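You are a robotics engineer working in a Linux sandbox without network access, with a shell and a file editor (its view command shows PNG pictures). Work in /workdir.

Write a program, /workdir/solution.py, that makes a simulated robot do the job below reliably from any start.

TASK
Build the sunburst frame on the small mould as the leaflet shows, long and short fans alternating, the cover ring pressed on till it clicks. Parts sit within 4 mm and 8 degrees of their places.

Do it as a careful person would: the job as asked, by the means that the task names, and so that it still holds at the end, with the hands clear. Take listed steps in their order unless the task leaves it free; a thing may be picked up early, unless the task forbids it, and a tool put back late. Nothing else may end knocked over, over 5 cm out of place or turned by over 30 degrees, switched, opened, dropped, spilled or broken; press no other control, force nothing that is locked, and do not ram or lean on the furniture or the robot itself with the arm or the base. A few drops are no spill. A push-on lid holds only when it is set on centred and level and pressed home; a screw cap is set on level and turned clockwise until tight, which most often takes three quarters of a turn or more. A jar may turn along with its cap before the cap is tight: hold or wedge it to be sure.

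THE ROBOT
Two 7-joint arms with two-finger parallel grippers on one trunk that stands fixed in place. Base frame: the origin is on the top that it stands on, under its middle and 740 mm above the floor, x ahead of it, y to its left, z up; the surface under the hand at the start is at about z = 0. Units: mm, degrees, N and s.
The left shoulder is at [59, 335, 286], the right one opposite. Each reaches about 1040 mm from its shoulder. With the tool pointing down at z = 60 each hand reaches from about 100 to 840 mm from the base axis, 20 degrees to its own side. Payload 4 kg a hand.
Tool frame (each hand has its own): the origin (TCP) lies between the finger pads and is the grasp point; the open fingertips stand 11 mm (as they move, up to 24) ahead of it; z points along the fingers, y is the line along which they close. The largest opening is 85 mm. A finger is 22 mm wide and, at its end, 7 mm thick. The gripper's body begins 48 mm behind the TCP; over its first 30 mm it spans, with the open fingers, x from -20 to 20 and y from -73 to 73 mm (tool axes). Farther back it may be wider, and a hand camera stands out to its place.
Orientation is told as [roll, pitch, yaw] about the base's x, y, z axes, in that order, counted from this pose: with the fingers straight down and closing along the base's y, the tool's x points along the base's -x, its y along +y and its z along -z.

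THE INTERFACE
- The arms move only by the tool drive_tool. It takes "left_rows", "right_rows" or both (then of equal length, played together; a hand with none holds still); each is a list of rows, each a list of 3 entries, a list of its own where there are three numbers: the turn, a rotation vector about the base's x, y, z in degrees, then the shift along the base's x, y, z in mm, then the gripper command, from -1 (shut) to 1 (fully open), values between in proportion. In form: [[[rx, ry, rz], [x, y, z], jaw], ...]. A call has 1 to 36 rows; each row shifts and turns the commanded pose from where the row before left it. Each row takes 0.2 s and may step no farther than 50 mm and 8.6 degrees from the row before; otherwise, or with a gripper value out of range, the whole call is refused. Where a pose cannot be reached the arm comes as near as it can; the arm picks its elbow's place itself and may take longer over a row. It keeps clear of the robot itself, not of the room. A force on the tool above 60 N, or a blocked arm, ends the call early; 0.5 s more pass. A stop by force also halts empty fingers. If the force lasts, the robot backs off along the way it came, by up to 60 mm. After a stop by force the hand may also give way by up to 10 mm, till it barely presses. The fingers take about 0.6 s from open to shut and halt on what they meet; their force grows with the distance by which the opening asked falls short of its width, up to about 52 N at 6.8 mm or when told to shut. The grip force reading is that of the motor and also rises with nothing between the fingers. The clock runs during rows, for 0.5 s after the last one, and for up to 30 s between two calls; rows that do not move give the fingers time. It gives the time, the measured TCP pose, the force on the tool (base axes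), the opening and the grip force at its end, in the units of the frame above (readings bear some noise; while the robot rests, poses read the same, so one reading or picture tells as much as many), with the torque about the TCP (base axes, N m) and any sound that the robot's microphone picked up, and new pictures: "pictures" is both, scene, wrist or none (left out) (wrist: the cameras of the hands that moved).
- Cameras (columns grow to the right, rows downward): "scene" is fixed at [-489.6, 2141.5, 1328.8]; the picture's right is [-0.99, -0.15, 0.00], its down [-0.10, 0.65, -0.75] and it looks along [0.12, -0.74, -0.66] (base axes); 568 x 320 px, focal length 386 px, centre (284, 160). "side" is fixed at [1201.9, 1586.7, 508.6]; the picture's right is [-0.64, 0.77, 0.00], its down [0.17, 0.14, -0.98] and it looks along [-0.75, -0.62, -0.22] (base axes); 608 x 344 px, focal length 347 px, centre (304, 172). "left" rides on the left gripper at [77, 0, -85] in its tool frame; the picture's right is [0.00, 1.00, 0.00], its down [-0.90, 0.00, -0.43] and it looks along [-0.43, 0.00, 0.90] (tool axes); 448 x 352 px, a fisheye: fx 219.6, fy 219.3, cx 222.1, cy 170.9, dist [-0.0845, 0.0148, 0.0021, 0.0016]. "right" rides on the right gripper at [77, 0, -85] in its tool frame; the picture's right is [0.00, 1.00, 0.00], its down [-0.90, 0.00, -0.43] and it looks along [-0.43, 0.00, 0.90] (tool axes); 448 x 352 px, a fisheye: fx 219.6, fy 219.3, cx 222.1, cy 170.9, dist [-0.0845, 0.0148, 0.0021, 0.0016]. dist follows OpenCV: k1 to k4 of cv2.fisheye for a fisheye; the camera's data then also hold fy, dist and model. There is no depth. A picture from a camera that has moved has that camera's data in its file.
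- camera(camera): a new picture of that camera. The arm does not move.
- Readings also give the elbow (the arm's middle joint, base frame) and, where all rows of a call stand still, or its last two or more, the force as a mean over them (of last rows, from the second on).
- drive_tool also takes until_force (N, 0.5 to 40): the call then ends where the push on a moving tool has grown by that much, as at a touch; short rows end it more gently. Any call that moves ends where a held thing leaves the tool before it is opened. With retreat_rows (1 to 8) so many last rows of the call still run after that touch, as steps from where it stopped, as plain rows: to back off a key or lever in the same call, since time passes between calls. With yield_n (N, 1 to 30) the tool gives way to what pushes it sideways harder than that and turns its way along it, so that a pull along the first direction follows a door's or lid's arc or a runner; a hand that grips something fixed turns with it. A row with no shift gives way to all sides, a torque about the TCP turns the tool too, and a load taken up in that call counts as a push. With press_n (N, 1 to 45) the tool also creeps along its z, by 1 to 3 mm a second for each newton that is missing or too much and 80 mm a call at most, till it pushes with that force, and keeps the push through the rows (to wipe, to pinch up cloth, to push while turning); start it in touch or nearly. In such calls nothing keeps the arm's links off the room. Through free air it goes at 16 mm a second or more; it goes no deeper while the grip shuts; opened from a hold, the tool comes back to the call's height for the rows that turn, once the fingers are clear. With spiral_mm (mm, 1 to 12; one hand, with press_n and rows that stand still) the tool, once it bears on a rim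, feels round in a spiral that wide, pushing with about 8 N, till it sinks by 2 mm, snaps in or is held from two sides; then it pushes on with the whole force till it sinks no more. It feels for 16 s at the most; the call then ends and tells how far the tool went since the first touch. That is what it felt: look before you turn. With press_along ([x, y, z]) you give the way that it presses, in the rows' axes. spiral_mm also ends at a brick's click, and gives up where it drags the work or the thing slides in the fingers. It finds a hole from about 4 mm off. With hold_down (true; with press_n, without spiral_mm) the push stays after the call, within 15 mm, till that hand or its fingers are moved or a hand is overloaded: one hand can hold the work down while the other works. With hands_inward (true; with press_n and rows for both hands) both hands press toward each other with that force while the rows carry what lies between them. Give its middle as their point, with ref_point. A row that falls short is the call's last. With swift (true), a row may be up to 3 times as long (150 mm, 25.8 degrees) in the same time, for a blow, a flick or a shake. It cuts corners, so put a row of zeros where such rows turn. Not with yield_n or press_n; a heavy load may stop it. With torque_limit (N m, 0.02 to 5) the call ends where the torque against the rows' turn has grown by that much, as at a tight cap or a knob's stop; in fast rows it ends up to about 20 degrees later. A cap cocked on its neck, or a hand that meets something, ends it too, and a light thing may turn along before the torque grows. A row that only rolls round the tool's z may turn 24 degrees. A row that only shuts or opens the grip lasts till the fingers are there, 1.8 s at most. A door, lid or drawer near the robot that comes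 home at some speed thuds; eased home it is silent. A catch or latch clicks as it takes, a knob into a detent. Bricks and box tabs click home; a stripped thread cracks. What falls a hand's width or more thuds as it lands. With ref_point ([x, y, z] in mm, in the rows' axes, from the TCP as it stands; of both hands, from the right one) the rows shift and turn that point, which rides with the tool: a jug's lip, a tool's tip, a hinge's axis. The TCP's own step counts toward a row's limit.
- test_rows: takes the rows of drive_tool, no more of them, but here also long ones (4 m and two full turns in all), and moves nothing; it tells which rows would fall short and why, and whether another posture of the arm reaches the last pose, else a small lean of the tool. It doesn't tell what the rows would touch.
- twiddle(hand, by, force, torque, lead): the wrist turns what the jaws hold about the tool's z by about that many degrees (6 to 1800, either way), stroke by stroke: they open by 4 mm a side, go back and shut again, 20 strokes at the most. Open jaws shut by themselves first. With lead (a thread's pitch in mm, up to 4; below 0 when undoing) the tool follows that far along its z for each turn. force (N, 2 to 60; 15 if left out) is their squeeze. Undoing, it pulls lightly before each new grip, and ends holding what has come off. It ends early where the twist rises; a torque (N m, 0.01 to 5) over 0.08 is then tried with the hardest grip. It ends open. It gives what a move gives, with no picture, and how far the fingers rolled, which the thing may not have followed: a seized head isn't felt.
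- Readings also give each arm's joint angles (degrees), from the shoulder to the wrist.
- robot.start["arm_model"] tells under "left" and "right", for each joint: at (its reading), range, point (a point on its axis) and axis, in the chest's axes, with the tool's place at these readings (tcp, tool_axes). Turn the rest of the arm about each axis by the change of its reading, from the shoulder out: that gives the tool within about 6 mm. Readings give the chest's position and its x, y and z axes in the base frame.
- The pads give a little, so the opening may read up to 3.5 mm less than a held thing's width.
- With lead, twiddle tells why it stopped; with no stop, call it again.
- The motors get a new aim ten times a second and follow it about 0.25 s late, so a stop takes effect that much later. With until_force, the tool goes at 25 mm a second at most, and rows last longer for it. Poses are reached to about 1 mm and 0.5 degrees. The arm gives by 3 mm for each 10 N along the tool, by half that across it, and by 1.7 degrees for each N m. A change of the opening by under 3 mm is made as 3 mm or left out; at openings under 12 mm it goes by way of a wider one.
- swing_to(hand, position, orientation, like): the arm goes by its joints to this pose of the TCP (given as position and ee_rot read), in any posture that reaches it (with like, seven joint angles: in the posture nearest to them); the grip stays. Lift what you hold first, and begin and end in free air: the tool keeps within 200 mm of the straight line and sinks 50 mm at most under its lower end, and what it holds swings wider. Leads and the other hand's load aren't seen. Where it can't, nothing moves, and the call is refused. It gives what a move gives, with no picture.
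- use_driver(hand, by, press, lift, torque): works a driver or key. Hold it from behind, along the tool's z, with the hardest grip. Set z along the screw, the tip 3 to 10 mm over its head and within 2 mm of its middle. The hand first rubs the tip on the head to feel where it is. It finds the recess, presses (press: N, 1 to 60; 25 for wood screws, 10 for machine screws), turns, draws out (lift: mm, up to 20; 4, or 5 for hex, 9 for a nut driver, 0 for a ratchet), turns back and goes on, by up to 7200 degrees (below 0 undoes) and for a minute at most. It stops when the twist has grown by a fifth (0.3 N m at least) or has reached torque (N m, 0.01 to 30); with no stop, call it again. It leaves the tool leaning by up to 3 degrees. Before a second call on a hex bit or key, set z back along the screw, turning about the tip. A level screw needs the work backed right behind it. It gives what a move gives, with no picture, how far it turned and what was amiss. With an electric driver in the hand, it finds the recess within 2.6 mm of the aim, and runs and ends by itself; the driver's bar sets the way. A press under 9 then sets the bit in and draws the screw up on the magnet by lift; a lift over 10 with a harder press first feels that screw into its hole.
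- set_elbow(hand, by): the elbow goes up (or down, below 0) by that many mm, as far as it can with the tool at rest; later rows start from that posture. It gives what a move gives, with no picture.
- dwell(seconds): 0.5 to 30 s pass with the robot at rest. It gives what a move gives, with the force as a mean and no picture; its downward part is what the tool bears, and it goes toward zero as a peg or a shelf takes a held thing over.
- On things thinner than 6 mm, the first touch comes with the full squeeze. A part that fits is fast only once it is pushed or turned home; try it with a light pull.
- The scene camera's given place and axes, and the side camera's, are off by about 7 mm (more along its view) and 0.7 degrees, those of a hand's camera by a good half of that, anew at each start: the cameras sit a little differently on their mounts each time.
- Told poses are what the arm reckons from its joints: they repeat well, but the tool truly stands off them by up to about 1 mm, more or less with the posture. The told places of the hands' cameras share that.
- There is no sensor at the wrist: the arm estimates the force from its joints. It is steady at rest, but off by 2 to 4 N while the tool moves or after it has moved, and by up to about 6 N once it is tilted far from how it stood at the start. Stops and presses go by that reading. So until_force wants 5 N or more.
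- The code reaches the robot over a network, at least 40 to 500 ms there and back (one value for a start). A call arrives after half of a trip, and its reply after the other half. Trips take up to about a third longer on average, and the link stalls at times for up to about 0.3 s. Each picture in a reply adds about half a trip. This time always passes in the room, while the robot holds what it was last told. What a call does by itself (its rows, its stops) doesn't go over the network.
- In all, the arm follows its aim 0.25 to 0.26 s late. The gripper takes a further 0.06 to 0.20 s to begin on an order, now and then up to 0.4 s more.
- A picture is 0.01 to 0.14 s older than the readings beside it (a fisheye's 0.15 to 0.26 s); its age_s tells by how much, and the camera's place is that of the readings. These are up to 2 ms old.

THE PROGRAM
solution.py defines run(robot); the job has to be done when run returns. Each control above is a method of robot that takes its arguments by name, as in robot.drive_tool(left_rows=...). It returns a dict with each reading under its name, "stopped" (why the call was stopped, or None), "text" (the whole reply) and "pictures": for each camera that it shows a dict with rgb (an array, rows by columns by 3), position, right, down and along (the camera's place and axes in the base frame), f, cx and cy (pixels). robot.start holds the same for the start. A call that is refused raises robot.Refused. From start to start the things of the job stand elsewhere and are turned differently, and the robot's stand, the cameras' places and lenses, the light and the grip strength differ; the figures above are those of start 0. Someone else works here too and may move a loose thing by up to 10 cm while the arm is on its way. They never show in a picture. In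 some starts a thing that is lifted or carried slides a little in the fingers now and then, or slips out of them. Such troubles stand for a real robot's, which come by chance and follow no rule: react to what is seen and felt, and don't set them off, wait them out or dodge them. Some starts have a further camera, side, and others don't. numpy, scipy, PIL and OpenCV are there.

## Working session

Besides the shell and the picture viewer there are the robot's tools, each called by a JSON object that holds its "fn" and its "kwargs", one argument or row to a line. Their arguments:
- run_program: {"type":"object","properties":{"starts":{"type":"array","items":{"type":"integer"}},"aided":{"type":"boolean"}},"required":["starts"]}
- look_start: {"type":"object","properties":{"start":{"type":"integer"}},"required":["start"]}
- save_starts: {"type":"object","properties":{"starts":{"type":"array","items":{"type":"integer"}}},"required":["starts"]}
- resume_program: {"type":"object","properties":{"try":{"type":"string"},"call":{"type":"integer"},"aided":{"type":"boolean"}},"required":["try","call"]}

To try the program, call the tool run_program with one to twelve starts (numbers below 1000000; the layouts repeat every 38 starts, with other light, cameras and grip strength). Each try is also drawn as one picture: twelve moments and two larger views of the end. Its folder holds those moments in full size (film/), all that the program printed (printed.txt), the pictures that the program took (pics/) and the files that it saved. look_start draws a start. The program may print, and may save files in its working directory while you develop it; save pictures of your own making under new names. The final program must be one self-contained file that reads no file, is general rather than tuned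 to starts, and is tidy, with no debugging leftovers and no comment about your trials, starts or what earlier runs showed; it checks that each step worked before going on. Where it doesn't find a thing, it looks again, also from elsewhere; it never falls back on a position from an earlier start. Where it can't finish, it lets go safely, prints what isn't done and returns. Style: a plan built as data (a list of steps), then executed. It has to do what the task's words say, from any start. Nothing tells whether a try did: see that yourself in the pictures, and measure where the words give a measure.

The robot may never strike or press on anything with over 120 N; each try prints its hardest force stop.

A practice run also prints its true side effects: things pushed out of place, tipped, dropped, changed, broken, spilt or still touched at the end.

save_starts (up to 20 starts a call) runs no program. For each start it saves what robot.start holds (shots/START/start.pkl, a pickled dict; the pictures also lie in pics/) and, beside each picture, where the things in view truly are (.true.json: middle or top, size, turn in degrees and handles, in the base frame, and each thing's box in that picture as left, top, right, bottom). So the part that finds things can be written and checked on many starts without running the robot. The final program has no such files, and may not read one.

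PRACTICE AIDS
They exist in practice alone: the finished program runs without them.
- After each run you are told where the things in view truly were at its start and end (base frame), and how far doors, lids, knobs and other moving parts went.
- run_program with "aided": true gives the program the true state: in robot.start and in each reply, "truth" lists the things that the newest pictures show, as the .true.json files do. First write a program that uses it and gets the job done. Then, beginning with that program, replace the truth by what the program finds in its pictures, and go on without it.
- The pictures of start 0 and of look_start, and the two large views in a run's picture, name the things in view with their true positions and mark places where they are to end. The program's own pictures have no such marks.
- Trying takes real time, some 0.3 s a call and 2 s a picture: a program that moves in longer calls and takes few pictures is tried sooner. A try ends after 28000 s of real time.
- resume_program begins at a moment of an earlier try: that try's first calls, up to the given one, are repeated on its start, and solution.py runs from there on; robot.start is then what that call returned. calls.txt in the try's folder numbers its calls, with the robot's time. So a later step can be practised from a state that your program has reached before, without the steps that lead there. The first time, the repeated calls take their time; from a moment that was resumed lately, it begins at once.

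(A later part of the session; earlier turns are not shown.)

```bash
cd /workdir; for s in 48 27 65 33 4; do echo == $s; awk '/^lay_down/{f=1} f' runs/016_start$s/log.txt | grep "^take\|until_force\|setback\|measure find\|^lay_on\|Traceback\|Error" | cut -c1-125 | tail -n +2; done
```

```text
== 48
   measure find short fan [336.4 321.0 5.7 y81.6 t18.3] d [-0.   0.2  0.3] [-1.4  0.1 -0.1] sup 0.89 0.87 0.83 0.86
take short fan [336.4 321.0 5.7 y81.6 t18.3] [37.0 0.0 16.7 y180.0 t0.0] 0
  #74 t166 l n9 until_force=8 [342.2, 357.8, 33.3] [0.0, -0.8, 81.4] Fz 1.2 op 18.8 stopped in row 9 (left hand): the force o
  #76 t170 l n9 until_force=8 [339.7, 348.1, 32.3] [-0.1, -0.8, 81.9] Fz 2.9 op 18.5 stopped in row 9 (left hand): the force 
  #78 t173 l n9 until_force=8 [339.3, 339.9, 31.7] [0.0, -0.4, 81.6] Fz 0.5 op 18.5 stopped in row 9 (left hand): the force o
  #80 t177 l n9 until_force=8 [337.7, 331.3, 27.8] [0.1, -0.9, 81.5] Fz 1.0 op 18.8 stopped in row 9 (left hand): the force o
lay_on_rack short fan 0 [11.1 0.7 21.6 y179.9 t0.2]
  #84 t186 l n14 until_force=6 [470.1, 312.3, 43.8] [0.0, -0.3, 90.1] Fz 1.4 op 11.9 stopped in row 14 (left hand): the force
   measure find short fan [472.5 301.7 20.6 y91.4 t0.0] d [-0.1  0.3  1.1] [ 0.  0. -0.] sup 0.95 0.95
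take short fan [472.5 301.7 20.6 y91.4 t0.0] [37.0 0.0 16.7 y180.0 t0.0] None
  #92 t196 l n9 until_force=8 [471.9, 339.2, 36.8] [0.0, 0.2, 91.4] Fz 2.2 op 23.8  
  #96 t204 l n14 until_force=6 [471.4, 338.4, 37.1] [0.1, -0.3, 91.4] Fz 2.4 op 11.6 stopped in row 14 (left hand): the force
== 27
   measure find short fan [392.5 305.9 6.0 y97.2 t6.9] d [-0.1 -0.1  0.2] [ 0.9 -0.4  0.1] sup 0.85 0.94 0.83 0.82
take short fan [392.5 305.9 6.0 y97.2 t6.9] [37.0 0.0 16.7 y180.0 t0.0] 0
  #66 t164 l n9 until_force=8 [388.2, 342.6, 32.7] [-0.1, 0.4, 97.2] Fz 1.4 op 18.7 stopped in row 9 (left hand): the force o
  #68 t168 l n9 until_force=8 [389.3, 333.9, 33.0] [-0.2, 0.4, 97.2] Fz 2.0 op 18.7 stopped in row 9 (left hand): the force o
  #70 t172 l n9 until_force=8 [389.6, 325.5, 32.9] [0.2, 0.5, 97.2] Fz 2.7 op 19.1 stopped in row 9 (left hand): the force on
  #72 t176 l n9 until_force=8 [391.8, 316.6, 33.1] [-0.2, 0.4, 97.1] Fz 1.0 op 19.1 stopped in row 9 (left hand): the force o
  #73 t178 l n4 until_force=10 [376.7, 315.1, 33.1] [-0.2, 0.4, 97.1] Fz 1.1 op 19.1  
  #74 t180 l n3 until_force=8 [376.4, 315.0, 25.5] [-0.1, 0.4, 97.1] Fz 0.6 op 18.7  
lay_on_rack short fan 0 [11.2 -0.9 19.8 y-180.0 t0.3]
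  #78 t190 l n14 until_force=6 [473.9, 312.0, 41.7] [0.0, 0.2, 90.0] Fz 1.7 op 12.1 stopped in row 14 (left hand): the force 
   measure find short fan [473.5 302.8 20.7 y90.2 t0.0] d [-0.1 -0.   0.8] [0. 0. 0.] sup 0.97 0.94
take short fan [473.5 302.8 20.7 y90.2 t0.0] [37.0 0.0 16.7 y180.0 t0.0] None
  #86 t203 l n9 until_force=8 [473.6, 339.7, 37.3] [0.1, 0.2, 90.5] Fz 1.1 op 24.4  
  #90 t212 l n14 until_force=6 [474.1, 339.6, 37.4] [0.1, -0.1, 89.9] Fz 3.1 op 11.7 stopped in row 14 (left hand): the force
== 65
   measure find short fan [392.5 305.1 4.6 y97.2 t5.6] d [-0.1  0.1  0.1] [ 0.6 -0.4  0. ] sup 0.93 0.95 0.85 0.87
take short fan [392.5 305.1 4.6 y97.2 t5.6] [37.0 0.0 16.7 y180.0 t0.0] 0
  #66 t144 l n9 until_force=8 [387.9, 342.3, 32.5] [0.1, 0.1, 97.2] Fz -0.9 op 19.2 stopped in row 9 (left hand): the force o
  #68 t147 l n9 until_force=8 [389.7, 332.7, 33.2] [-0.2, -0.2, 97.2] Fz -1.1 op 19.2 stopped in row 9 (left hand): the force
  #70 t151 l n9 until_force=8 [389.9, 324.4, 33.1] [-0.2, -0.2, 97.2] Fz -1.1 op 19.2 stopped in row 9 (left hand): the force
  #72 t154 l n9 until_force=8 [390.5, 315.6, 33.4] [0.0, -0.2, 97.2] Fz -1.1 op 19.2 stopped in row 9 (left hand): the force 
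  #73 t156 l n4 until_force=10 [376.3, 314.0, 33.3] [0.1, -0.3, 97.2] Fz -0.6 op 19.2  
  #74 t157 l n3 until_force=8 [376.7, 314.1, 24.3] [0.2, -0.3, 97.2] Fz 0.3 op 19.2  
lay_on_rack short fan 0 [10.8 -0.4 20.0 y180.0 t0.5]
  #78 t166 l n14 until_force=6 [474.7, 310.8, 40.7] [0.7, -0.3, 90.0] Fz 0.8 op 11.5 stopped in row 14 (left hand): the force
   measure find short fan [475.0 301.2 20.9 y90.2 t0.0] d [-0.1  0.1  1.2] [0.  0.  0.1] sup 0.97 0.96
take short fan [475.0 301.2 20.9 y90.2 t0.0] [37.0 0.0 16.7 y180.0 t0.0] None
  #86 t177 l n9 until_force=8 [474.7, 338.3, 37.5] [0.0, 0.1, 90.5] Fz -0.1 op 24.3  
  #90 t186 l n14 until_force=6 [475.4, 338.1, 37.2] [-0.1, 0.1, 90.0] Fz 1.1 op 11.5 stopped in row 14 (left hand): the force
== 33
   measure find short fan [297.5 264.8 5.8 y99.5 t7.7] d [-0.2  0.1  0. ] [ 1.3 -0.4  0.1] sup 0.78 0.88 0.74 0.81
take short fan [297.5 264.8 5.8 y99.5 t7.7] [30.6 0.0 18.8 y180.0 t16.0] 0
  #66 t143 l n9 until_force=8 [292.5, 295.3, 35.2] [0.1, -15.9, 99.5] Fz 0.0 op 19.4 stopped in row 9 (left hand): the force 
  #68 t147 l n9 until_force=8 [293.5, 285.9, 35.3] [-0.3, -16.5, 99.5] Fz -0.1 op 19.4 stopped in row 9 (left hand): the forc
  #70 t150 l n9 until_force=8 [295.6, 277.4, 35.2] [0.1, -15.9, 99.4] Fz -0.5 op 19.4 stopped in row 9 (left hand): the force
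  #72 t154 l n9 until_force=8 [297.0, 268.4, 35.3] [0.1, -15.9, 99.4] Fz -0.6 op 19.4 stopped in row 9 (left hand): the force
  #73 t155 l n4 until_force=10 [283.1, 266.1, 35.8] [0.1, -15.9, 99.4] Fz 0.3 op 19.4  
  #74 t156 l n3 until_force=8 [282.5, 267.8, 27.3] [0.1, -16.3, 99.9] Fz -0.8 op 19.4  
lay_on_rack short fan 0 [11.2 -0.3 19.1 y-179.5 t16.3]
  #78 t166 l n14 until_force=6 [500.4, 255.4, 43.8] [0.3, -16.4, 90.6] Fz 0.5 op 12.2 stopped in row 14 (left hand): the forc
   measure find short fan [500.5 252.8 20.5 y91.0 t0.0] d [-0.  -0.1  0.4] [0.  0.  0.1] sup 0.97 0.96
take short fan [500.5 252.8 20.5 y91.0 t0.0] [37.0 0.0 16.7 y180.0 t0.0] None
  #86 t177 l n9 until_force=8 [499.8, 290.3, 36.7] [0.1, 0.2, 90.9] Fz -0.6 op 23.6  
  #90 t186 l n14 until_force=6 [499.9, 289.6, 36.7] [0.0, -0.2, 90.9] Fz 1.4 op 11.8 stopped in row 14 (left hand): the force
== 4
   measure find short fan [407.4 412.4 15.6 y-113.1 t9.5] d [-0.   0.1  0.1] [-0.1 -0.  -0. ] sup 0.89 0.89 0.79 0.92
take short fan [407.4 412.4 15.6 y-113.1 t9.5] [37.0 0.0 16.7 y180.0 t0.0] 0
  #66 t150 l n9 until_force=8 [392.1, 376.1, 38.1] [0.1, 9.4, -113.0] Fz 1.7 op 18.9 stopped in row 8 (left hand): the force 
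  #68 t154 l n9 until_force=8 [395.8, 384.8, 35.3] [0.1, 9.4, -113.0] Fz 1.2 op 18.9 stopped in row 9 (left hand): the force 
  #70 t158 l n9 until_force=8 [399.1, 391.9, 35.3] [-0.1, 9.2, -113.1] Fz 2.7 op 18.9 stopped in row 9 (left hand): the force
  #72 t162 l n9 until_force=8 [401.8, 400.5, 35.5] [0.1, 9.9, -113.1] Fz 1.5 op 18.9 stopped in row 9 (left hand): the force 
  ** setback the fingers did not get around the short fan
   measure find short fan [407.3 412.2 14.5 y-113.1 t9.7] d [-0.  -0.1  0.3] [-0.2  0.   0. ] sup 0.88 0.86 0.81 0.87
take short fan [407.3 412.2 14.5 y-113.1 t9.7] [31.5 0.0 16.7 y180.0 t0.0] 0
  #90 t196 l n9 until_force=8 [394.2, 380.5, 39.4] [0.2, 9.4, -113.1] Fz 1.5 op 19.2 stopped in row 8 (left hand): the force 
  #92 t199 l n9 until_force=8 [397.3, 389.4, 35.5] [-0.2, 9.8, -113.1] Fz 2.2 op 19.2 stopped in row 9 (left hand): the force
  #94 t203 l n9 until_force=8 [400.1, 397.4, 35.2] [0.1, 9.3, -113.1] Fz 1.0 op 19.2 stopped in row 9 (left hand): the force 
  #96 t207 l n9 until_force=8 [405.0, 404.5, 35.4] [0.0, 9.9, -113.1] Fz 2.0 op 19.2 stopped in row 9 (left hand): the force 
  ** setback the fingers did not get around the short fan
   measure find short fan [407.4 412.3 15.1 y-113.1 t9.5] d [ 0.1 -0.2  0.2] [-0.2  0.3 -0. ] sup 0.89 0.87 0.81 0.87
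take short fan [407.4 412.3 15.1 y-113.1 t9.5] [41.8 0.0 18.0 y180.0 t8.0] 0
  #120 t251 l n9 until_force=8 [389.3, 371.1, 33.6] [-0.1, 1.4, -113.3] Fz 0.7 op 19.2 stopped in row 9 (left hand): the forc
  #122 t254 l n9 until_force=8 [394.6, 380.3, 38.7] [0.2, 1.5, -113.2] Fz 1.9 op 19.2 stopped in row 8 (left hand): the force
  #124 t258 l n9 until_force=8 [397.5, 388.2, 34.2] [0.2, 1.5, -113.2] Fz 3.1 op 19.2 stopped in row 9 (left hand): the force
  #126 t262 l n9 until_force=8 [399.8, 394.9, 34.2] [-0.4, 1.7, -112.8] Fz 0.4 op 19.2 stopped in row 9 (left hand): the forc
  ** setback the fingers did not get around the short fan
   measure find short fan [407.4 412.5 14.3 y-113.2 t9.1] d [ 0.  -0.1  0.4] [-0.   0.4  0.1] sup 0.87 0.86 0.85 0.93
take short fan [407.4 412.5 14.3 y-113.2 t9.1] [37.0 0.0 16.7 y180.0 t0.0] 0
  #164 t331 l n9 until_force=8 [393.0, 376.3, 38.8] [-0.1, 9.0, -113.5] Fz 0.9 op 18.9 stopped in row 8 (left hand): the forc
  #166 t335 l n9 until_force=8 [395.3, 384.8, 35.1] [0.1, 9.2, -112.9] Fz 1.1 op 18.9 stopped in row 9 (left hand): the force
  #168 t339 l n9 until_force=8 [399.3, 392.7, 35.1] [-0.1, 9.0, -113.4] Fz 0.5 op 18.9 stopped in row 9 (left hand): the forc
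  #170 t343 l n9 until_force=8 [402.3, 400.1, 35.3] [0.0, 9.0, -113.0] Fz 2.4 op 18.9 stopped in row 9 (left hand): the force
  ** setback the fingers did not get around the short fan
```

```bash
cd /workdir && wc -l src/*.py && cat mk.sh && cat src/a_geometry.py src/b_outlines.py
```

```text
   83 src/a_geometry.py
   84 src/b_outlines.py
  205 src/c_vision.py
  154 src/d_arm.py
  589 src/e_builder.py
 1115 total
#!/bin/sh
cd /workdir; cat src/[a-z]_*.py > final.py
if [ "$1" = final ]; then cp final.py solution.py; else cat final.py $1 dev_tail.py > solution.py; fi
python3 -m py_compile solution.py && wc -l final.py
"""Builds the sunburst frame on the small mould, in the order of the leaflet.

Parts are found by fitting their known outlines to the pictures of the hand cameras. Each one is
looked at twice before it is taken, measured again in the fingers, set down by touch and checked
in its place. Lengths are in mm and angles in degrees; a pose is a 4 x 4 matrix in the base frame.
"""
from collections import Counter
from contextlib import suppress
from dataclasses import dataclass
from functools import lru_cache
from itertools import product

import cv2
import numpy as np
from scipy.ndimage import map_coordinates, maximum_filter
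from scipy.optimize import least_squares
from scipy.spatial.transform import Rotation

# ---------------------------------------------------------------- poses

X, Y, Z = np.eye(3)
DOWN = np.diag([-1.0, 1.0, -1.0, 1.0])
inv = np.linalg.inv
norm = np.linalg.norm


def pose(at=(0, 0, 0), turn=(0, 0, 0)):
    """The pose with this origin and this rotation vector."""
    result = np.eye(4)
    result[:3, :3] = Rotation.from_rotvec(np.radians(turn)).as_matrix()
    result[:3, 3] = at
    return result


def level(at, yaw=0.0):
    return pose(at, yaw * Z)


def carry(frame, points):
    return np.asarray(points, float) @ frame[:3, :3].T + frame[:3, 3]


def shifted(frame, by):
    return pose(by) @ frame


def at_height(frame, z):
    return shifted(frame, (z - frame[2, 3]) * Z)


def turn_of(frame):
    return Rotation.from_matrix(frame[:3, :3]).as_rotvec(degrees=True)


def bearing(vector):
    return np.degrees(np.arctan2(vector[1], vector[0]))


def yaw_of(frame):
    return bearing(frame[:3, 0])


def tilt_of(frame):
    return np.degrees(np.arccos(min(1.0, abs(frame[2, 2]))))


def heading(yaw):
    return np.array([np.cos(np.radians(yaw)), np.sin(np.radians(yaw)), 0.0])


def wrap(angle, period=360.0):
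    return (angle + period / 2) % period - period / 2


def apart(a, b):
    """The level distance between two poses."""
    return norm(a[:2, 3] - b[:2, 3])


def unit(vectors):
    return vectors / (norm(vectors, axis=-1, keepdims=True) + 1e-9)


# ---------------------------------------------------------------- outlines of the parts

# A tint is two ways of weighing red, green and blue. A part is higher than what lies around it in
# at least one of them: in brightness where it is lit, and in hue where it lies in a shadow.
CREAM = ((-0.5, 2.0, -0.5), (-2.5, 2.5, 0.0))
STRAW = ((0.0, 1.25, -0.25), (0.75, 1.5, -2.0))
RED = ((1.75, -0.75, -0.75), (2.2, -0.9, -1.3))
BROWN = ((1.75, -0.6, -1.15), (1.5, -1.5, 0.0))
WOOD = ((1.0, 0.25, -0.25), (2.0, -0.5, -0.5))
UNCLEAR = np.nan
STEM = 5.7      # the radius of a fan's stem


class Outline:
    """A part's edges in its own frame, in short pieces that run from `point` by `tangent` either way.
    An edge lies `radius` beside its point, as a rod's does. Where the `wall` beneath an edge faces
    the camera, the edge shows that much lower. The part looks the same when turned by its `period`.
    At its `core` points it is either `red` or pale."""

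    def __init__(self, edges, middle=(0, 0, 0), period=0.0, core=(), red=False):
        self.point, self.tangent, self.outward, self.tint, self.radius, self.wall, self.group = (
            np.array(column, float) for column in zip(*edges))
        self.middle, self.period = np.array(middle, float), period
        self.core, self.red = np.reshape(core, (-1, 3)), red

    def attitudes(self, tilts):
        """The ways in which the part may be turned, if it tilts by one of these angles."""
        for yaw in np.arange(0, self.period or 1, 3.0):
            yield level((0, 0, 0), yaw)
            for tilt in tilts:
                for axis in (yaw + 90, yaw - 90) if self.period == 360 else range(0, 360, 30):
                    yield pose(turn=tilt * heading(axis)) @ level((0, 0, 0), yaw)


def circle(r, z, facing, tint, radius=0.0, wall=0.0, group=0, count=64):
    return [(r * heading(a) + z * Z, 2 * heading(a + 90), facing * heading(a), tint, radius, wall, group)
            for a in np.arange(count) * 360 / count]


def rod(start, end, parts, sides, tint, radius, group):
    along = unit(end - start)
    return [(start + part * (end - start), 2.4 * along, side * np.cross(Z, along), tint, radius, 0.0, group)
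            for part in parts for side in sides]


def mould_outline(rim=120.7, rim_z=-6.0, boss=33.9, boss_z=3.8):
    return Outline(circle(rim, rim_z, 1, BROWN, 2.0, UNCLEAR, count=96)
                   + circle(boss, boss_z, 1, BROWN, 0.7, UNCLEAR, 1))


def hoop_outline(r=110.0, z=6.0, tube=4.6):
    return Outline(circle(r, z, 1, STRAW, tube) + circle(r, z, -1, STRAW, tube, group=1))


def ring_outline(outer=41.7, inner=37.8, collar_z=16.2, slot=15.3, teeth=63.3, teeth_z=17.5):
    edges = circle(outer, collar_z, 1, CREAM, 1.8, UNCLEAR) + circle(inner, collar_z, -1, CREAM, 1.8, UNCLEAR)
    for angle in np.arange(16) * 22.5:
        out, across, tooth = heading(angle), heading(angle + 90), heading(angle + 11.25)
        edges += [(r * out + side * slot / 2 * across + teeth_z * Z, 2 * out, -side * across, WOOD, 0.0, 0.0, 1)
                  for r in (52, 58) for side in (-1, 1)]
        edges.append((teeth * tooth + teeth_z * Z, 2 * np.cross(Z, tooth), tooth, WOOD, 0.0, 0.0, 1))
    return Outline(edges, period=22.5)


def cover_outline(outer=63.5, inner=33.0, z=17.2, wall=8.5):
    return Outline(circle(outer, z, 1, CREAM, 2.0, wall) + circle(inner, z, -1, CREAM, 2.0, UNCLEAR, 1))


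def fan_outline(length, spread, stem_tint, tint, held=False, hidden=0, ray=1.9, root=4.5):
    """A fan with its butt at the origin and its rays along x, but for a `hidden` length of its stem."""
    edges = rod(0 * X, 54 * X, np.linspace(0.1, 0.9, 9), (-1, 1), stem_tint, STEM, 0)
    for y in (-3, -1.5, 0, 1.5, 3):
        rim = np.sqrt(STEM ** 2 - y ** 2)
        edges.append(((0, y, rim), 1.2 * Y, -X, stem_tint, 0.0, 2 * rim if held else UNCLEAR, 0))
    for place in (-1, -1 / 3, 1 / 3, 1):
        start, end = 54 * X + place * root * Y, length * X + place * spread * Y
        edges += rod(start, end, (0.55, 0.67, 0.79, 0.91), (-1, 1), tint, ray, 1)
        if abs(place) == 1:
            edges += rod(start, end, (0.2, 0.37), (place,), tint, ray, 1)
        edges += [(end, 0.8 * Y, X, tint, 0.8, 0.0, 1)] * 2
    core = [(x, 0, STEM / 2) for x in range(max(10, hidden), 50, 4)]
    return Outline([edge for edge in edges if edge[0][0] >= hidden], (length / 2, 0, 0), 360.0, core, tint is RED)
```

```bash
cd /workdir && cat src/c_vision.py src/d_arm.py
```

```text
# ---------------------------------------------------------------- seeing

EDGE_STEP = 0.07        # the least relative step in colour that counts as an edge
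DARK = 8.0              # steps count for less where the picture is about this dark
FIELD = 1.02            # the usable half angle of a hand camera, in radians


def fingertip(opening):
    """How far the fingertips stand ahead of the TCP."""
    return np.interp(opening, [0, 25, 45, 65, 85], [23.3, 23.0, 20.9, 17.0, 10.1])


class View:
    """A hand camera's picture, with the hand's state and the camera's mounting error."""

    def __init__(self, picture, tool, opening, mount):
        axes = np.stack([picture[key] for key in ("right", "down", "along")], axis=1)
        self.told = pose(picture["position"])
        self.told[:3, :3] = Rotation.from_matrix(axes).as_matrix()
        self.camera = self.told @ mount
        self.tool, self.opening = tool, opening
        self.focal = np.array([picture["f"], picture.get("fy", picture["f"])])
        self.centre = np.array([picture["cx"], picture["cy"]])
        self.lens = np.r_[1.0, picture["dist"]][::-1]
        self.colours = cv2.GaussianBlur(np.asarray(picture["rgb"], np.float32) + 2, (0, 0), 0.7)

    def project(self, points, camera=None):
        local = carry(inv(self.camera if camera is None else camera), points)
        across = norm(local[..., :2], axis=-1) + 1e-9
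        angle = np.minimum(np.arctan2(across, local[..., 2]), 1.4)
        scale = angle * np.polyval(self.lens, angle ** 2) / across
        return self.centre + self.focal * local[..., :2] * scale[..., None]

    def shows(self, points):
        """Which points lie inside the picture and are not behind the gripper."""
        pixels = self.project(points)
        size = np.array(self.colours.shape[1::-1])
        seen = ((pixels > 4) & (pixels < size - 5)).all(-1)
        seen &= unit(points - self.camera[:3, 3]) @ self.camera[:3, 2] > np.cos(FIELD)
        local = carry(inv(self.tool), points)
        eye = (inv(self.tool) @ self.camera)[:3, 3]
        for x in (14, 0, -12):
            part = (eye[0] - x) / np.maximum(eye[0] - local[..., 0], 1e-6)
            out = abs(eye[1] + part * (local[..., 1] - eye[1])) - self.opening / 2
            back = fingertip(self.opening) - eye[2] - part * (local[..., 2] - eye[2])
            pad = (back > -2) & (out > -1) & (out < 10)
            links = (back > 26) & (out > -1 - self.opening / 6) & (out < 12 + 2 * (back - 26))
            seen &= ~((part < 1) & (pad | links | (back > 76)))
        return seen

    def silhouette(self, outline, frame):
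        """Where the outline's edges lie on the part as seen from here, and which ones show."""
        sight = unit(outline.point - carry(inv(frame), self.camera[:3, 3]))
        side = unit(np.cross(outline.tangent, sight))
        side *= np.sign((side * outline.outward).sum(1))[:, None]
        wall = np.where((sight * outline.outward).sum(1) < -0.03, outline.wall, 0.0)
        points = outline.point + side * outline.radius[:, None] - np.outer(np.nan_to_num(wall), Z)
        return points, side, ~np.isnan(wall) & self.shows(carry(frame, points))

    def edges(self, outline, frame, reach):
        """Looks up to `reach` pixels across each edge of the outline for that edge."""
        points, side, seen = self.silhouette(outline, frame)
        index, points, side = np.flatnonzero(seen), points[seen], side[seen]
        pixels = self.project(carry(frame, points))
        along = self.project(carry(frame, points + outline.tangent[seen])) - pixels
        normal = unit(along)[:, ::-1] * [-1, 1]
        scale = ((self.project(carry(frame, points + side)) - pixels) * normal).sum(1)
        normal *= np.sign(scale)[:, None]
        offsets = np.arange(-reach - 2, reach + 2.1, 0.5)
        grid = (pixels[:, None, None] + offsets[:, None, None] * normal[:, None, None]
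                + np.linspace(-1, 1, 5)[:, None] * along[:, None, None])
        values = np.stack([map_coordinates(self.colours[..., i], [grid[..., 1], grid[..., 0]], order=1,
                                           mode="nearest").mean(2) for i in range(3)], 1)
        usual = values.mean(2, keepdims=True)
        profile = outline.tint[seen] @ (values / usual) / (1 + DARK / usual.mean(1, keepdims=True))
        step = sum(np.roll(profile, i, 2) - np.roll(profile, -i, 2) for i in (1, 2, 3))[..., 3:-3] / 3
        before, here, after, offsets = step[..., :-2], step[..., 1:-1], step[..., 2:], offsets[4:-4]
        peaks = np.where((here >= before) & (here > after) & (here > EDGE_STEP), here, 0.0)
        exact = offsets + np.clip(0.25 * (before - after) / np.minimum(before - 2 * here + after, -1e-6), -0.25, 0.25)
        weights = np.sqrt(np.minimum(peaks, 0.3)) * np.exp(-(offsets / reach) ** 2)
        best = (np.arange(len(index)),
                *np.divmod(np.argmax(weights.reshape(-1, 2 * len(offsets)), 1), len(offsets)))
        miss, found = exact[best], peaks[best] > 0
        close = found & (abs(miss) < np.maximum(1.2, abs(scale)))
        return Edges(self, points[found], (pixels + miss[:, None] * normal)[found], normal[found], index, index[close])


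@dataclass
class Edges:
    """Points of a part, matched with the edges found for them in one view."""
    view: View
    points: np.ndarray
    pixels: np.ndarray
    normal: np.ndarray
    expected: np.ndarray    # the pieces of the outline that should show
    borne_out: np.ndarray   # those that do, at their places

    def errors(self, frame, camera=None):
        return ((self.view.project(carry(frame, self.points), camera) - self.pixels) * self.normal).sum(1)


def support(outline, frame, view):
    """How well the view bears out the outline's edges and its colour, from 0 to 1."""
    edges = view.edges(outline, frame, 2.0)
    if len(edges.expected) < 0.2 * len(outline.point):
        return 0.0
    expected, hits = outline.group[edges.expected], outline.group[edges.borne_out]
    shares = [((hits == group).sum() + 1) / ((expected == group).sum() + 2) for group in set(expected)]
    result = np.prod(shares) ** (1 / len(shares))
    core = carry(frame, outline.core)
    columns, rows = np.rint(view.project(core[view.shows(core)])).astype(int).T
    if len(rows):
        redness = np.median(view.colours[rows, columns, 0] / view.colours[rows, columns, 1])
        result *= np.clip((redness - 1.13 if outline.red else 1.5 - redness) / 0.2, 0, 1)
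    return result


def nudged(frame, change, pivot=(0, 0, 0)):
    """The pose, shifted and turned about a point of its own by six small numbers."""
    return frame @ pose(np.add(change[:3], pivot), change[3:]) @ pose(np.negative(pivot))


def fit(outline, frame, views, slack, reaches):
    """Fits a part's pose to the views; `slack` is how far it may shift and turn on each own axis."""
    slack = np.asarray(slack, float)
    change = np.zeros(6)
    for reach in reaches:
        matches = [view.edges(outline, nudged(frame, change * slack, outline.middle), reach) for view in views]

        def errors(trial):
            moved = nudged(frame, trial * slack, outline.middle)
            return np.concatenate([match.errors(moved) for match in matches])

        for _ in range(3):
            error = errors(change)
            slope = np.stack([errors(change + 1e-3 * axis) - error for axis in np.eye(6)], 1) / 1e-3
            weighted = slope.T / (1 + (3 * error / reach) ** 2)
            change -= np.linalg.solve(weighted @ slope + np.eye(6), weighted @ error + change)
    return nudged(frame, change * slack, outline.middle)


def slopes(view, tint, points):
    """How clearly, and toward which side, the tint rises at each point of a level grid."""
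    flat = cv2.remap(view.colours, view.project(points).astype(np.float32), None, cv2.INTER_LINEAR)
    flat = cv2.GaussianBlur(flat, (0, 0), 0.8)
    rises = np.stack(np.gradient(flat, axis=(0, 1)), -2) / (cv2.blur(flat, (7, 7)) + 2)[:, :, None]
    tinted = [rises @ weights for weights in np.reshape(tint, (2, 3))]
    return sum(rise / (0.04 + norm(rise, axis=-1, keepdims=True)) for rise in tinted) * view.shows(points)[..., None]


def spot(outline, views, around, half, heights, tilts, most):
    """The poses within `half` of a place at which the views together look most like the outline."""
    cell = np.clip((views[0].camera[2, 3] - np.mean(heights)) / 170, 1.2, 2.0)
    offsets = outline.point + outline.outward * outline.radius[:, None] - outline.middle
    tints = [tuple(tint.flat) for tint in outline.tint]
    rim, size = int(norm(offsets, axis=1).max() / cell) + 2, 2 * int(half / cell)
    xs, ys = (around[i] + cell * (np.arange(size + 2 * rim) - rim - size / 2) for i in (0, 1))

    @lru_cache(maxsize=None)
    def layer(tint, z):
        """For 16 directions, how clearly each cell at this height shows an edge that faces that way."""
        grid = np.stack(np.broadcast_arrays(xs[:, None], ys[None, :], z), -1)
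        slope = np.mean([slopes(view, tint, grid) for view in views], 0)
        return [(-50 * slope @ heading(22.5 * k)[:2]).astype(np.int16) for k in range(16)]

    frames = [at_height(attitude, z) for attitude in outline.attitudes(tilts) for z in heights]
    best, which = np.zeros((size, size), np.int16), np.zeros((size, size), int)
    for number, frame in enumerate(frames):
        points = carry(frame, offsets)
        if points[:, 2].min() < 0 or points[:, 2].max() > 120:
            continue
        cells = (np.rint(points[:, :2] / cell).astype(int) + rim).tolist()
        ways = (np.rint(bearing(frame[:3, :3] @ outline.outward.T) / 22.5).astype(int) % 16).tolist()
        score = np.zeros_like(best)
        for tint, z, way, (i, j) in zip(tints, (points[:, 2] // 5 * 5 + 2.5).tolist(), ways, cells):
            score += layer(tint, z)[way][i:i + size, j:j + size]
        which[score > best] = number
        best = np.maximum(best, score)
    peaks = np.argwhere((best == maximum_filter(best, int(24 / cell))) & (best > 14 * len(offsets)))
    return [shifted(frames[which[i, j]], (xs[i + rim], ys[j + rim], 0)) @ pose(-outline.middle)
            for i, j in sorted(peaks, key=lambda peak: -best[tuple(peak)])[:most]]


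def calibrate(outline, frame, views):
    """Finds a camera's mounting error, and the place of a level thing of known height, together."""
    slack = np.array([4, 4, 4, 0.5, 0.5, 0.5])
    change = np.zeros(8)

    def unpack(trial):
        return pose(trial[:3], trial[3:6]), shifted(frame, (trial[6], trial[7], 0))

    for reach in (10, 6, 3, 2, 1.5):
        matches = [view.edges(outline, unpack(change)[1], reach) for view in views]

        def errors(trial):
            mount, moved = unpack(trial)
            return np.concatenate([match.errors(moved, match.view.told @ mount) for match in matches]
                                  + [trial[:6] / slack])

        change = least_squares(errors, change, loss="cauchy", f_scale=reach / 3, max_nfev=15).x
        for view in views:
            view.camera = view.told @ unpack(change)[0]
    return unpack(change)


# ---------------------------------------------------------------- the arms

WRIST = 309.5               # from the TCP back to the centre of the wrist
REACH = (265.0, 708.0)      # the least and the most between shoulder and wrist
UPPER_ARM = 421.0
FOLD = 350.0                # a wrist nearer than this to the top of the upright upper arm flips the shoulder
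KEEP_OFF = 230.0            # the least between the TCP and the axis of the other arm's foot
LOW, HIGH = 130.0, 310.0    # heights of the TCP that clear the work, and all else on the table
AT_EASE = [-30, 15, 0, 95, 0, 74, 30]   # joint angles with room to move every way


class Setback(Exception):
    """Something went otherwise than planned, and the step has to be tried again."""


class Unfinished(Exception):
    """A step cannot be done."""


def hand(at, yaw, lean=0.0):
    """A tool pose with the fingers down and the camera behind them, looking along `yaw`."""
    return level(at, yaw) @ pose(turn=lean * Y) @ DOWN


def facing(tool):
    return yaw_of(tool @ DOWN)


class Arm:
    """One arm with its gripper and its camera."""

    def __init__(self, robot, side):
        self.robot, self.side = robot, side
        self.shoulder, self.neighbour = (
            np.add(robot.start["chest position"], robot.start["arm_model"][name]["point"][1])
            for name in (side, "right" if side == "left" else "left"))
        self.mount, self.calibrated, self.sounds = np.eye(4), False, []
        self.read(robot.start)
        self.aim, self.jaws, self.parked = self.tool, 85.0, False

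    def read(self, reply):
        turn = Rotation.from_euler("xyz", reply[self.side + "_ee_rot"], degrees=True)
        self.tool = pose(reply[self.side + "_position"], turn.as_rotvec(degrees=True)) @ DOWN
        self.opening = reply[self.side + "_opening"]
        last_joint = reply[self.side + "_joint angles"][6]
        roughly = 180 + (last_joint if self.side == "right" else -last_joint)
        self.wound = roughly + wrap(self.winding(self.tool) - roughly)

    def outward(self, tool):
        return bearing(tool[:3, 3] - self.shoulder)

    def winding(self, tool):
        """How far the wrist is wound at a pose; it cannot turn on past 0 or 360."""
        return (facing(tool) - self.outward(tool)) % 360

    def nearest(self, tool):
        """The pose, shifted level by as little as it takes to bring it within reach."""
        away = (tool[:3, 3] - self.neighbour)[:2]
        tool = shifted(tool, max(0.0, KEEP_OFF - norm(away)) * heading(bearing(away)))
        wrist = carry(tool, -WRIST * Z) - self.shoulder
        least, most = np.square(REACH) - wrist[2] ** 2
        limits = np.sqrt([max(least, FOLD ** 2 - (wrist[2] - UPPER_ARM) ** 2, 0), most])
        out = norm(wrist[:2])
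        return shifted(tool, (np.clip(out, *limits) - out) * heading(bearing(wrist)))

    def reaches(self, tool):
        return apart(tool, self.nearest(tool)) < 0.01

    def rows(self, goals, step):
        rows, start, wound = [], self.aim, self.wound
        for goal in goals:
            turn = wrap(facing(goal) - facing(start))
            wound += turn - wrap(self.outward(goal) - self.outward(start))
            if abs(wound - 180) > (180 if abs(turn) > 20 else 195):
                turn, wound = turn + wound % 360 - wound, wound % 360
            shift = goal[:3, 3] - start[:3, 3]
            tilt = turn_of(inv(start) @ pose(turn=-turn * Z) @ goal)
            count = int(max(norm(shift) / step, (abs(turn) + norm(tilt)) / 8.4)) + 1
            way = [pose(turn=part * turn * Z) @ start @ pose(turn=part * tilt)
                   for part in np.linspace(0, 1, count + 1)]
            rows += [self.row(turn_of(b @ inv(a)), shift / count) for a, b in zip(way, way[1:])]
            start = goal
        return rows

    def row(self, turn=(0, 0, 0), shift=(0, 0, 0)):
        return [list(map(float, turn)), list(map(float, shift)), float(self.jaws / 42.5 - 1)]

    def play(self, rows, **options):
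        """Sends the rows. Returns why they were stopped, if they were."""
        self.parked = False
        for first in range(0, len(rows), 36):
            reply = self.robot.drive_tool(**{self.side + "_rows": rows[first:first + 36]},
                                          pictures="none", **options)
            self.read(reply)
            self.sounds += [reply["heard"]] if "heard" in reply else []
            if reply["stopped"]:
                self.aim = self.tool
                return reply["stopped"]
        return None

    def is_at(self, goal):
        error = inv(goal) @ self.tool
        return norm(error[:3, 3]) < 4 and norm(turn_of(error)) < 2.5

    def move(self, *goals, step=40.0):
        """Goes through the poses in free air, and tells whether the last one was reached."""
        stopped = self.play(self.rows(goals, step) + [self.row()])
        if stopped:
            raise Setback(stopped)
        arrived, error = self.is_at(goals[-1]), inv(goals[-1]) @ self.tool
        self.aim = goals[-1] @ pose(0.35 * error[:3, 3], 0.35 * turn_of(error)) if arrived else self.tool
        return arrived

    def travel(self, goal, height=LOW, step=40.0):
        """Goes up, across at no less than `height`, and down."""
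        top = max(height, self.aim[2, 3], goal[2, 3])
        return self.move(*(self.nearest(at_height(end, top)) for end in (self.aim, goal)), goal, step=step)

    def feel(self, goal, step, force):
        """Goes slowly toward the pose, till something is met."""
        if not self.play(self.rows([goal], step), until_force=force):
            self.aim = goal if self.is_at(goal) else self.tool

    def grip(self, opening):
        self.jaws = opening
        self.play([self.row()] * 2)

    def look(self):
        picture = self.robot.camera(camera=self.side)["pictures"][self.side]
        return View(picture, self.tool, self.opening, self.mount)

    def look_at(self, aimed, distance, ahead, aside=0.0):
        """A view from that far back along a tool pose which has its TCP on the thing to be seen."""
        goal = self.nearest(aimed @ pose((-ahead, aside, -distance)))
        if not self.travel(goal):
            self.park()
            self.travel(goal)
        return self.look()

    def park(self):
        """Takes the hand up and out of the way, and the arm into an easy posture."""
        if self.parked:
            return
        goal = hand((self.shoulder[0] + 330, self.shoulder[1] + np.sign(self.shoulder[1]) * 220, HIGH + 50), 180)
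        self.move(self.nearest(at_height(self.aim, goal[2, 3])))
        try:
            self.read(self.robot.swing_to(hand=self.side, position=goal[:3, 3].tolist(), orientation=[0, 0, 180],
                                          like=AT_EASE))
            self.aim = self.tool
        except self.robot.Refused:
            self.move(goal)
        self.parked = self.is_at(goal)
```

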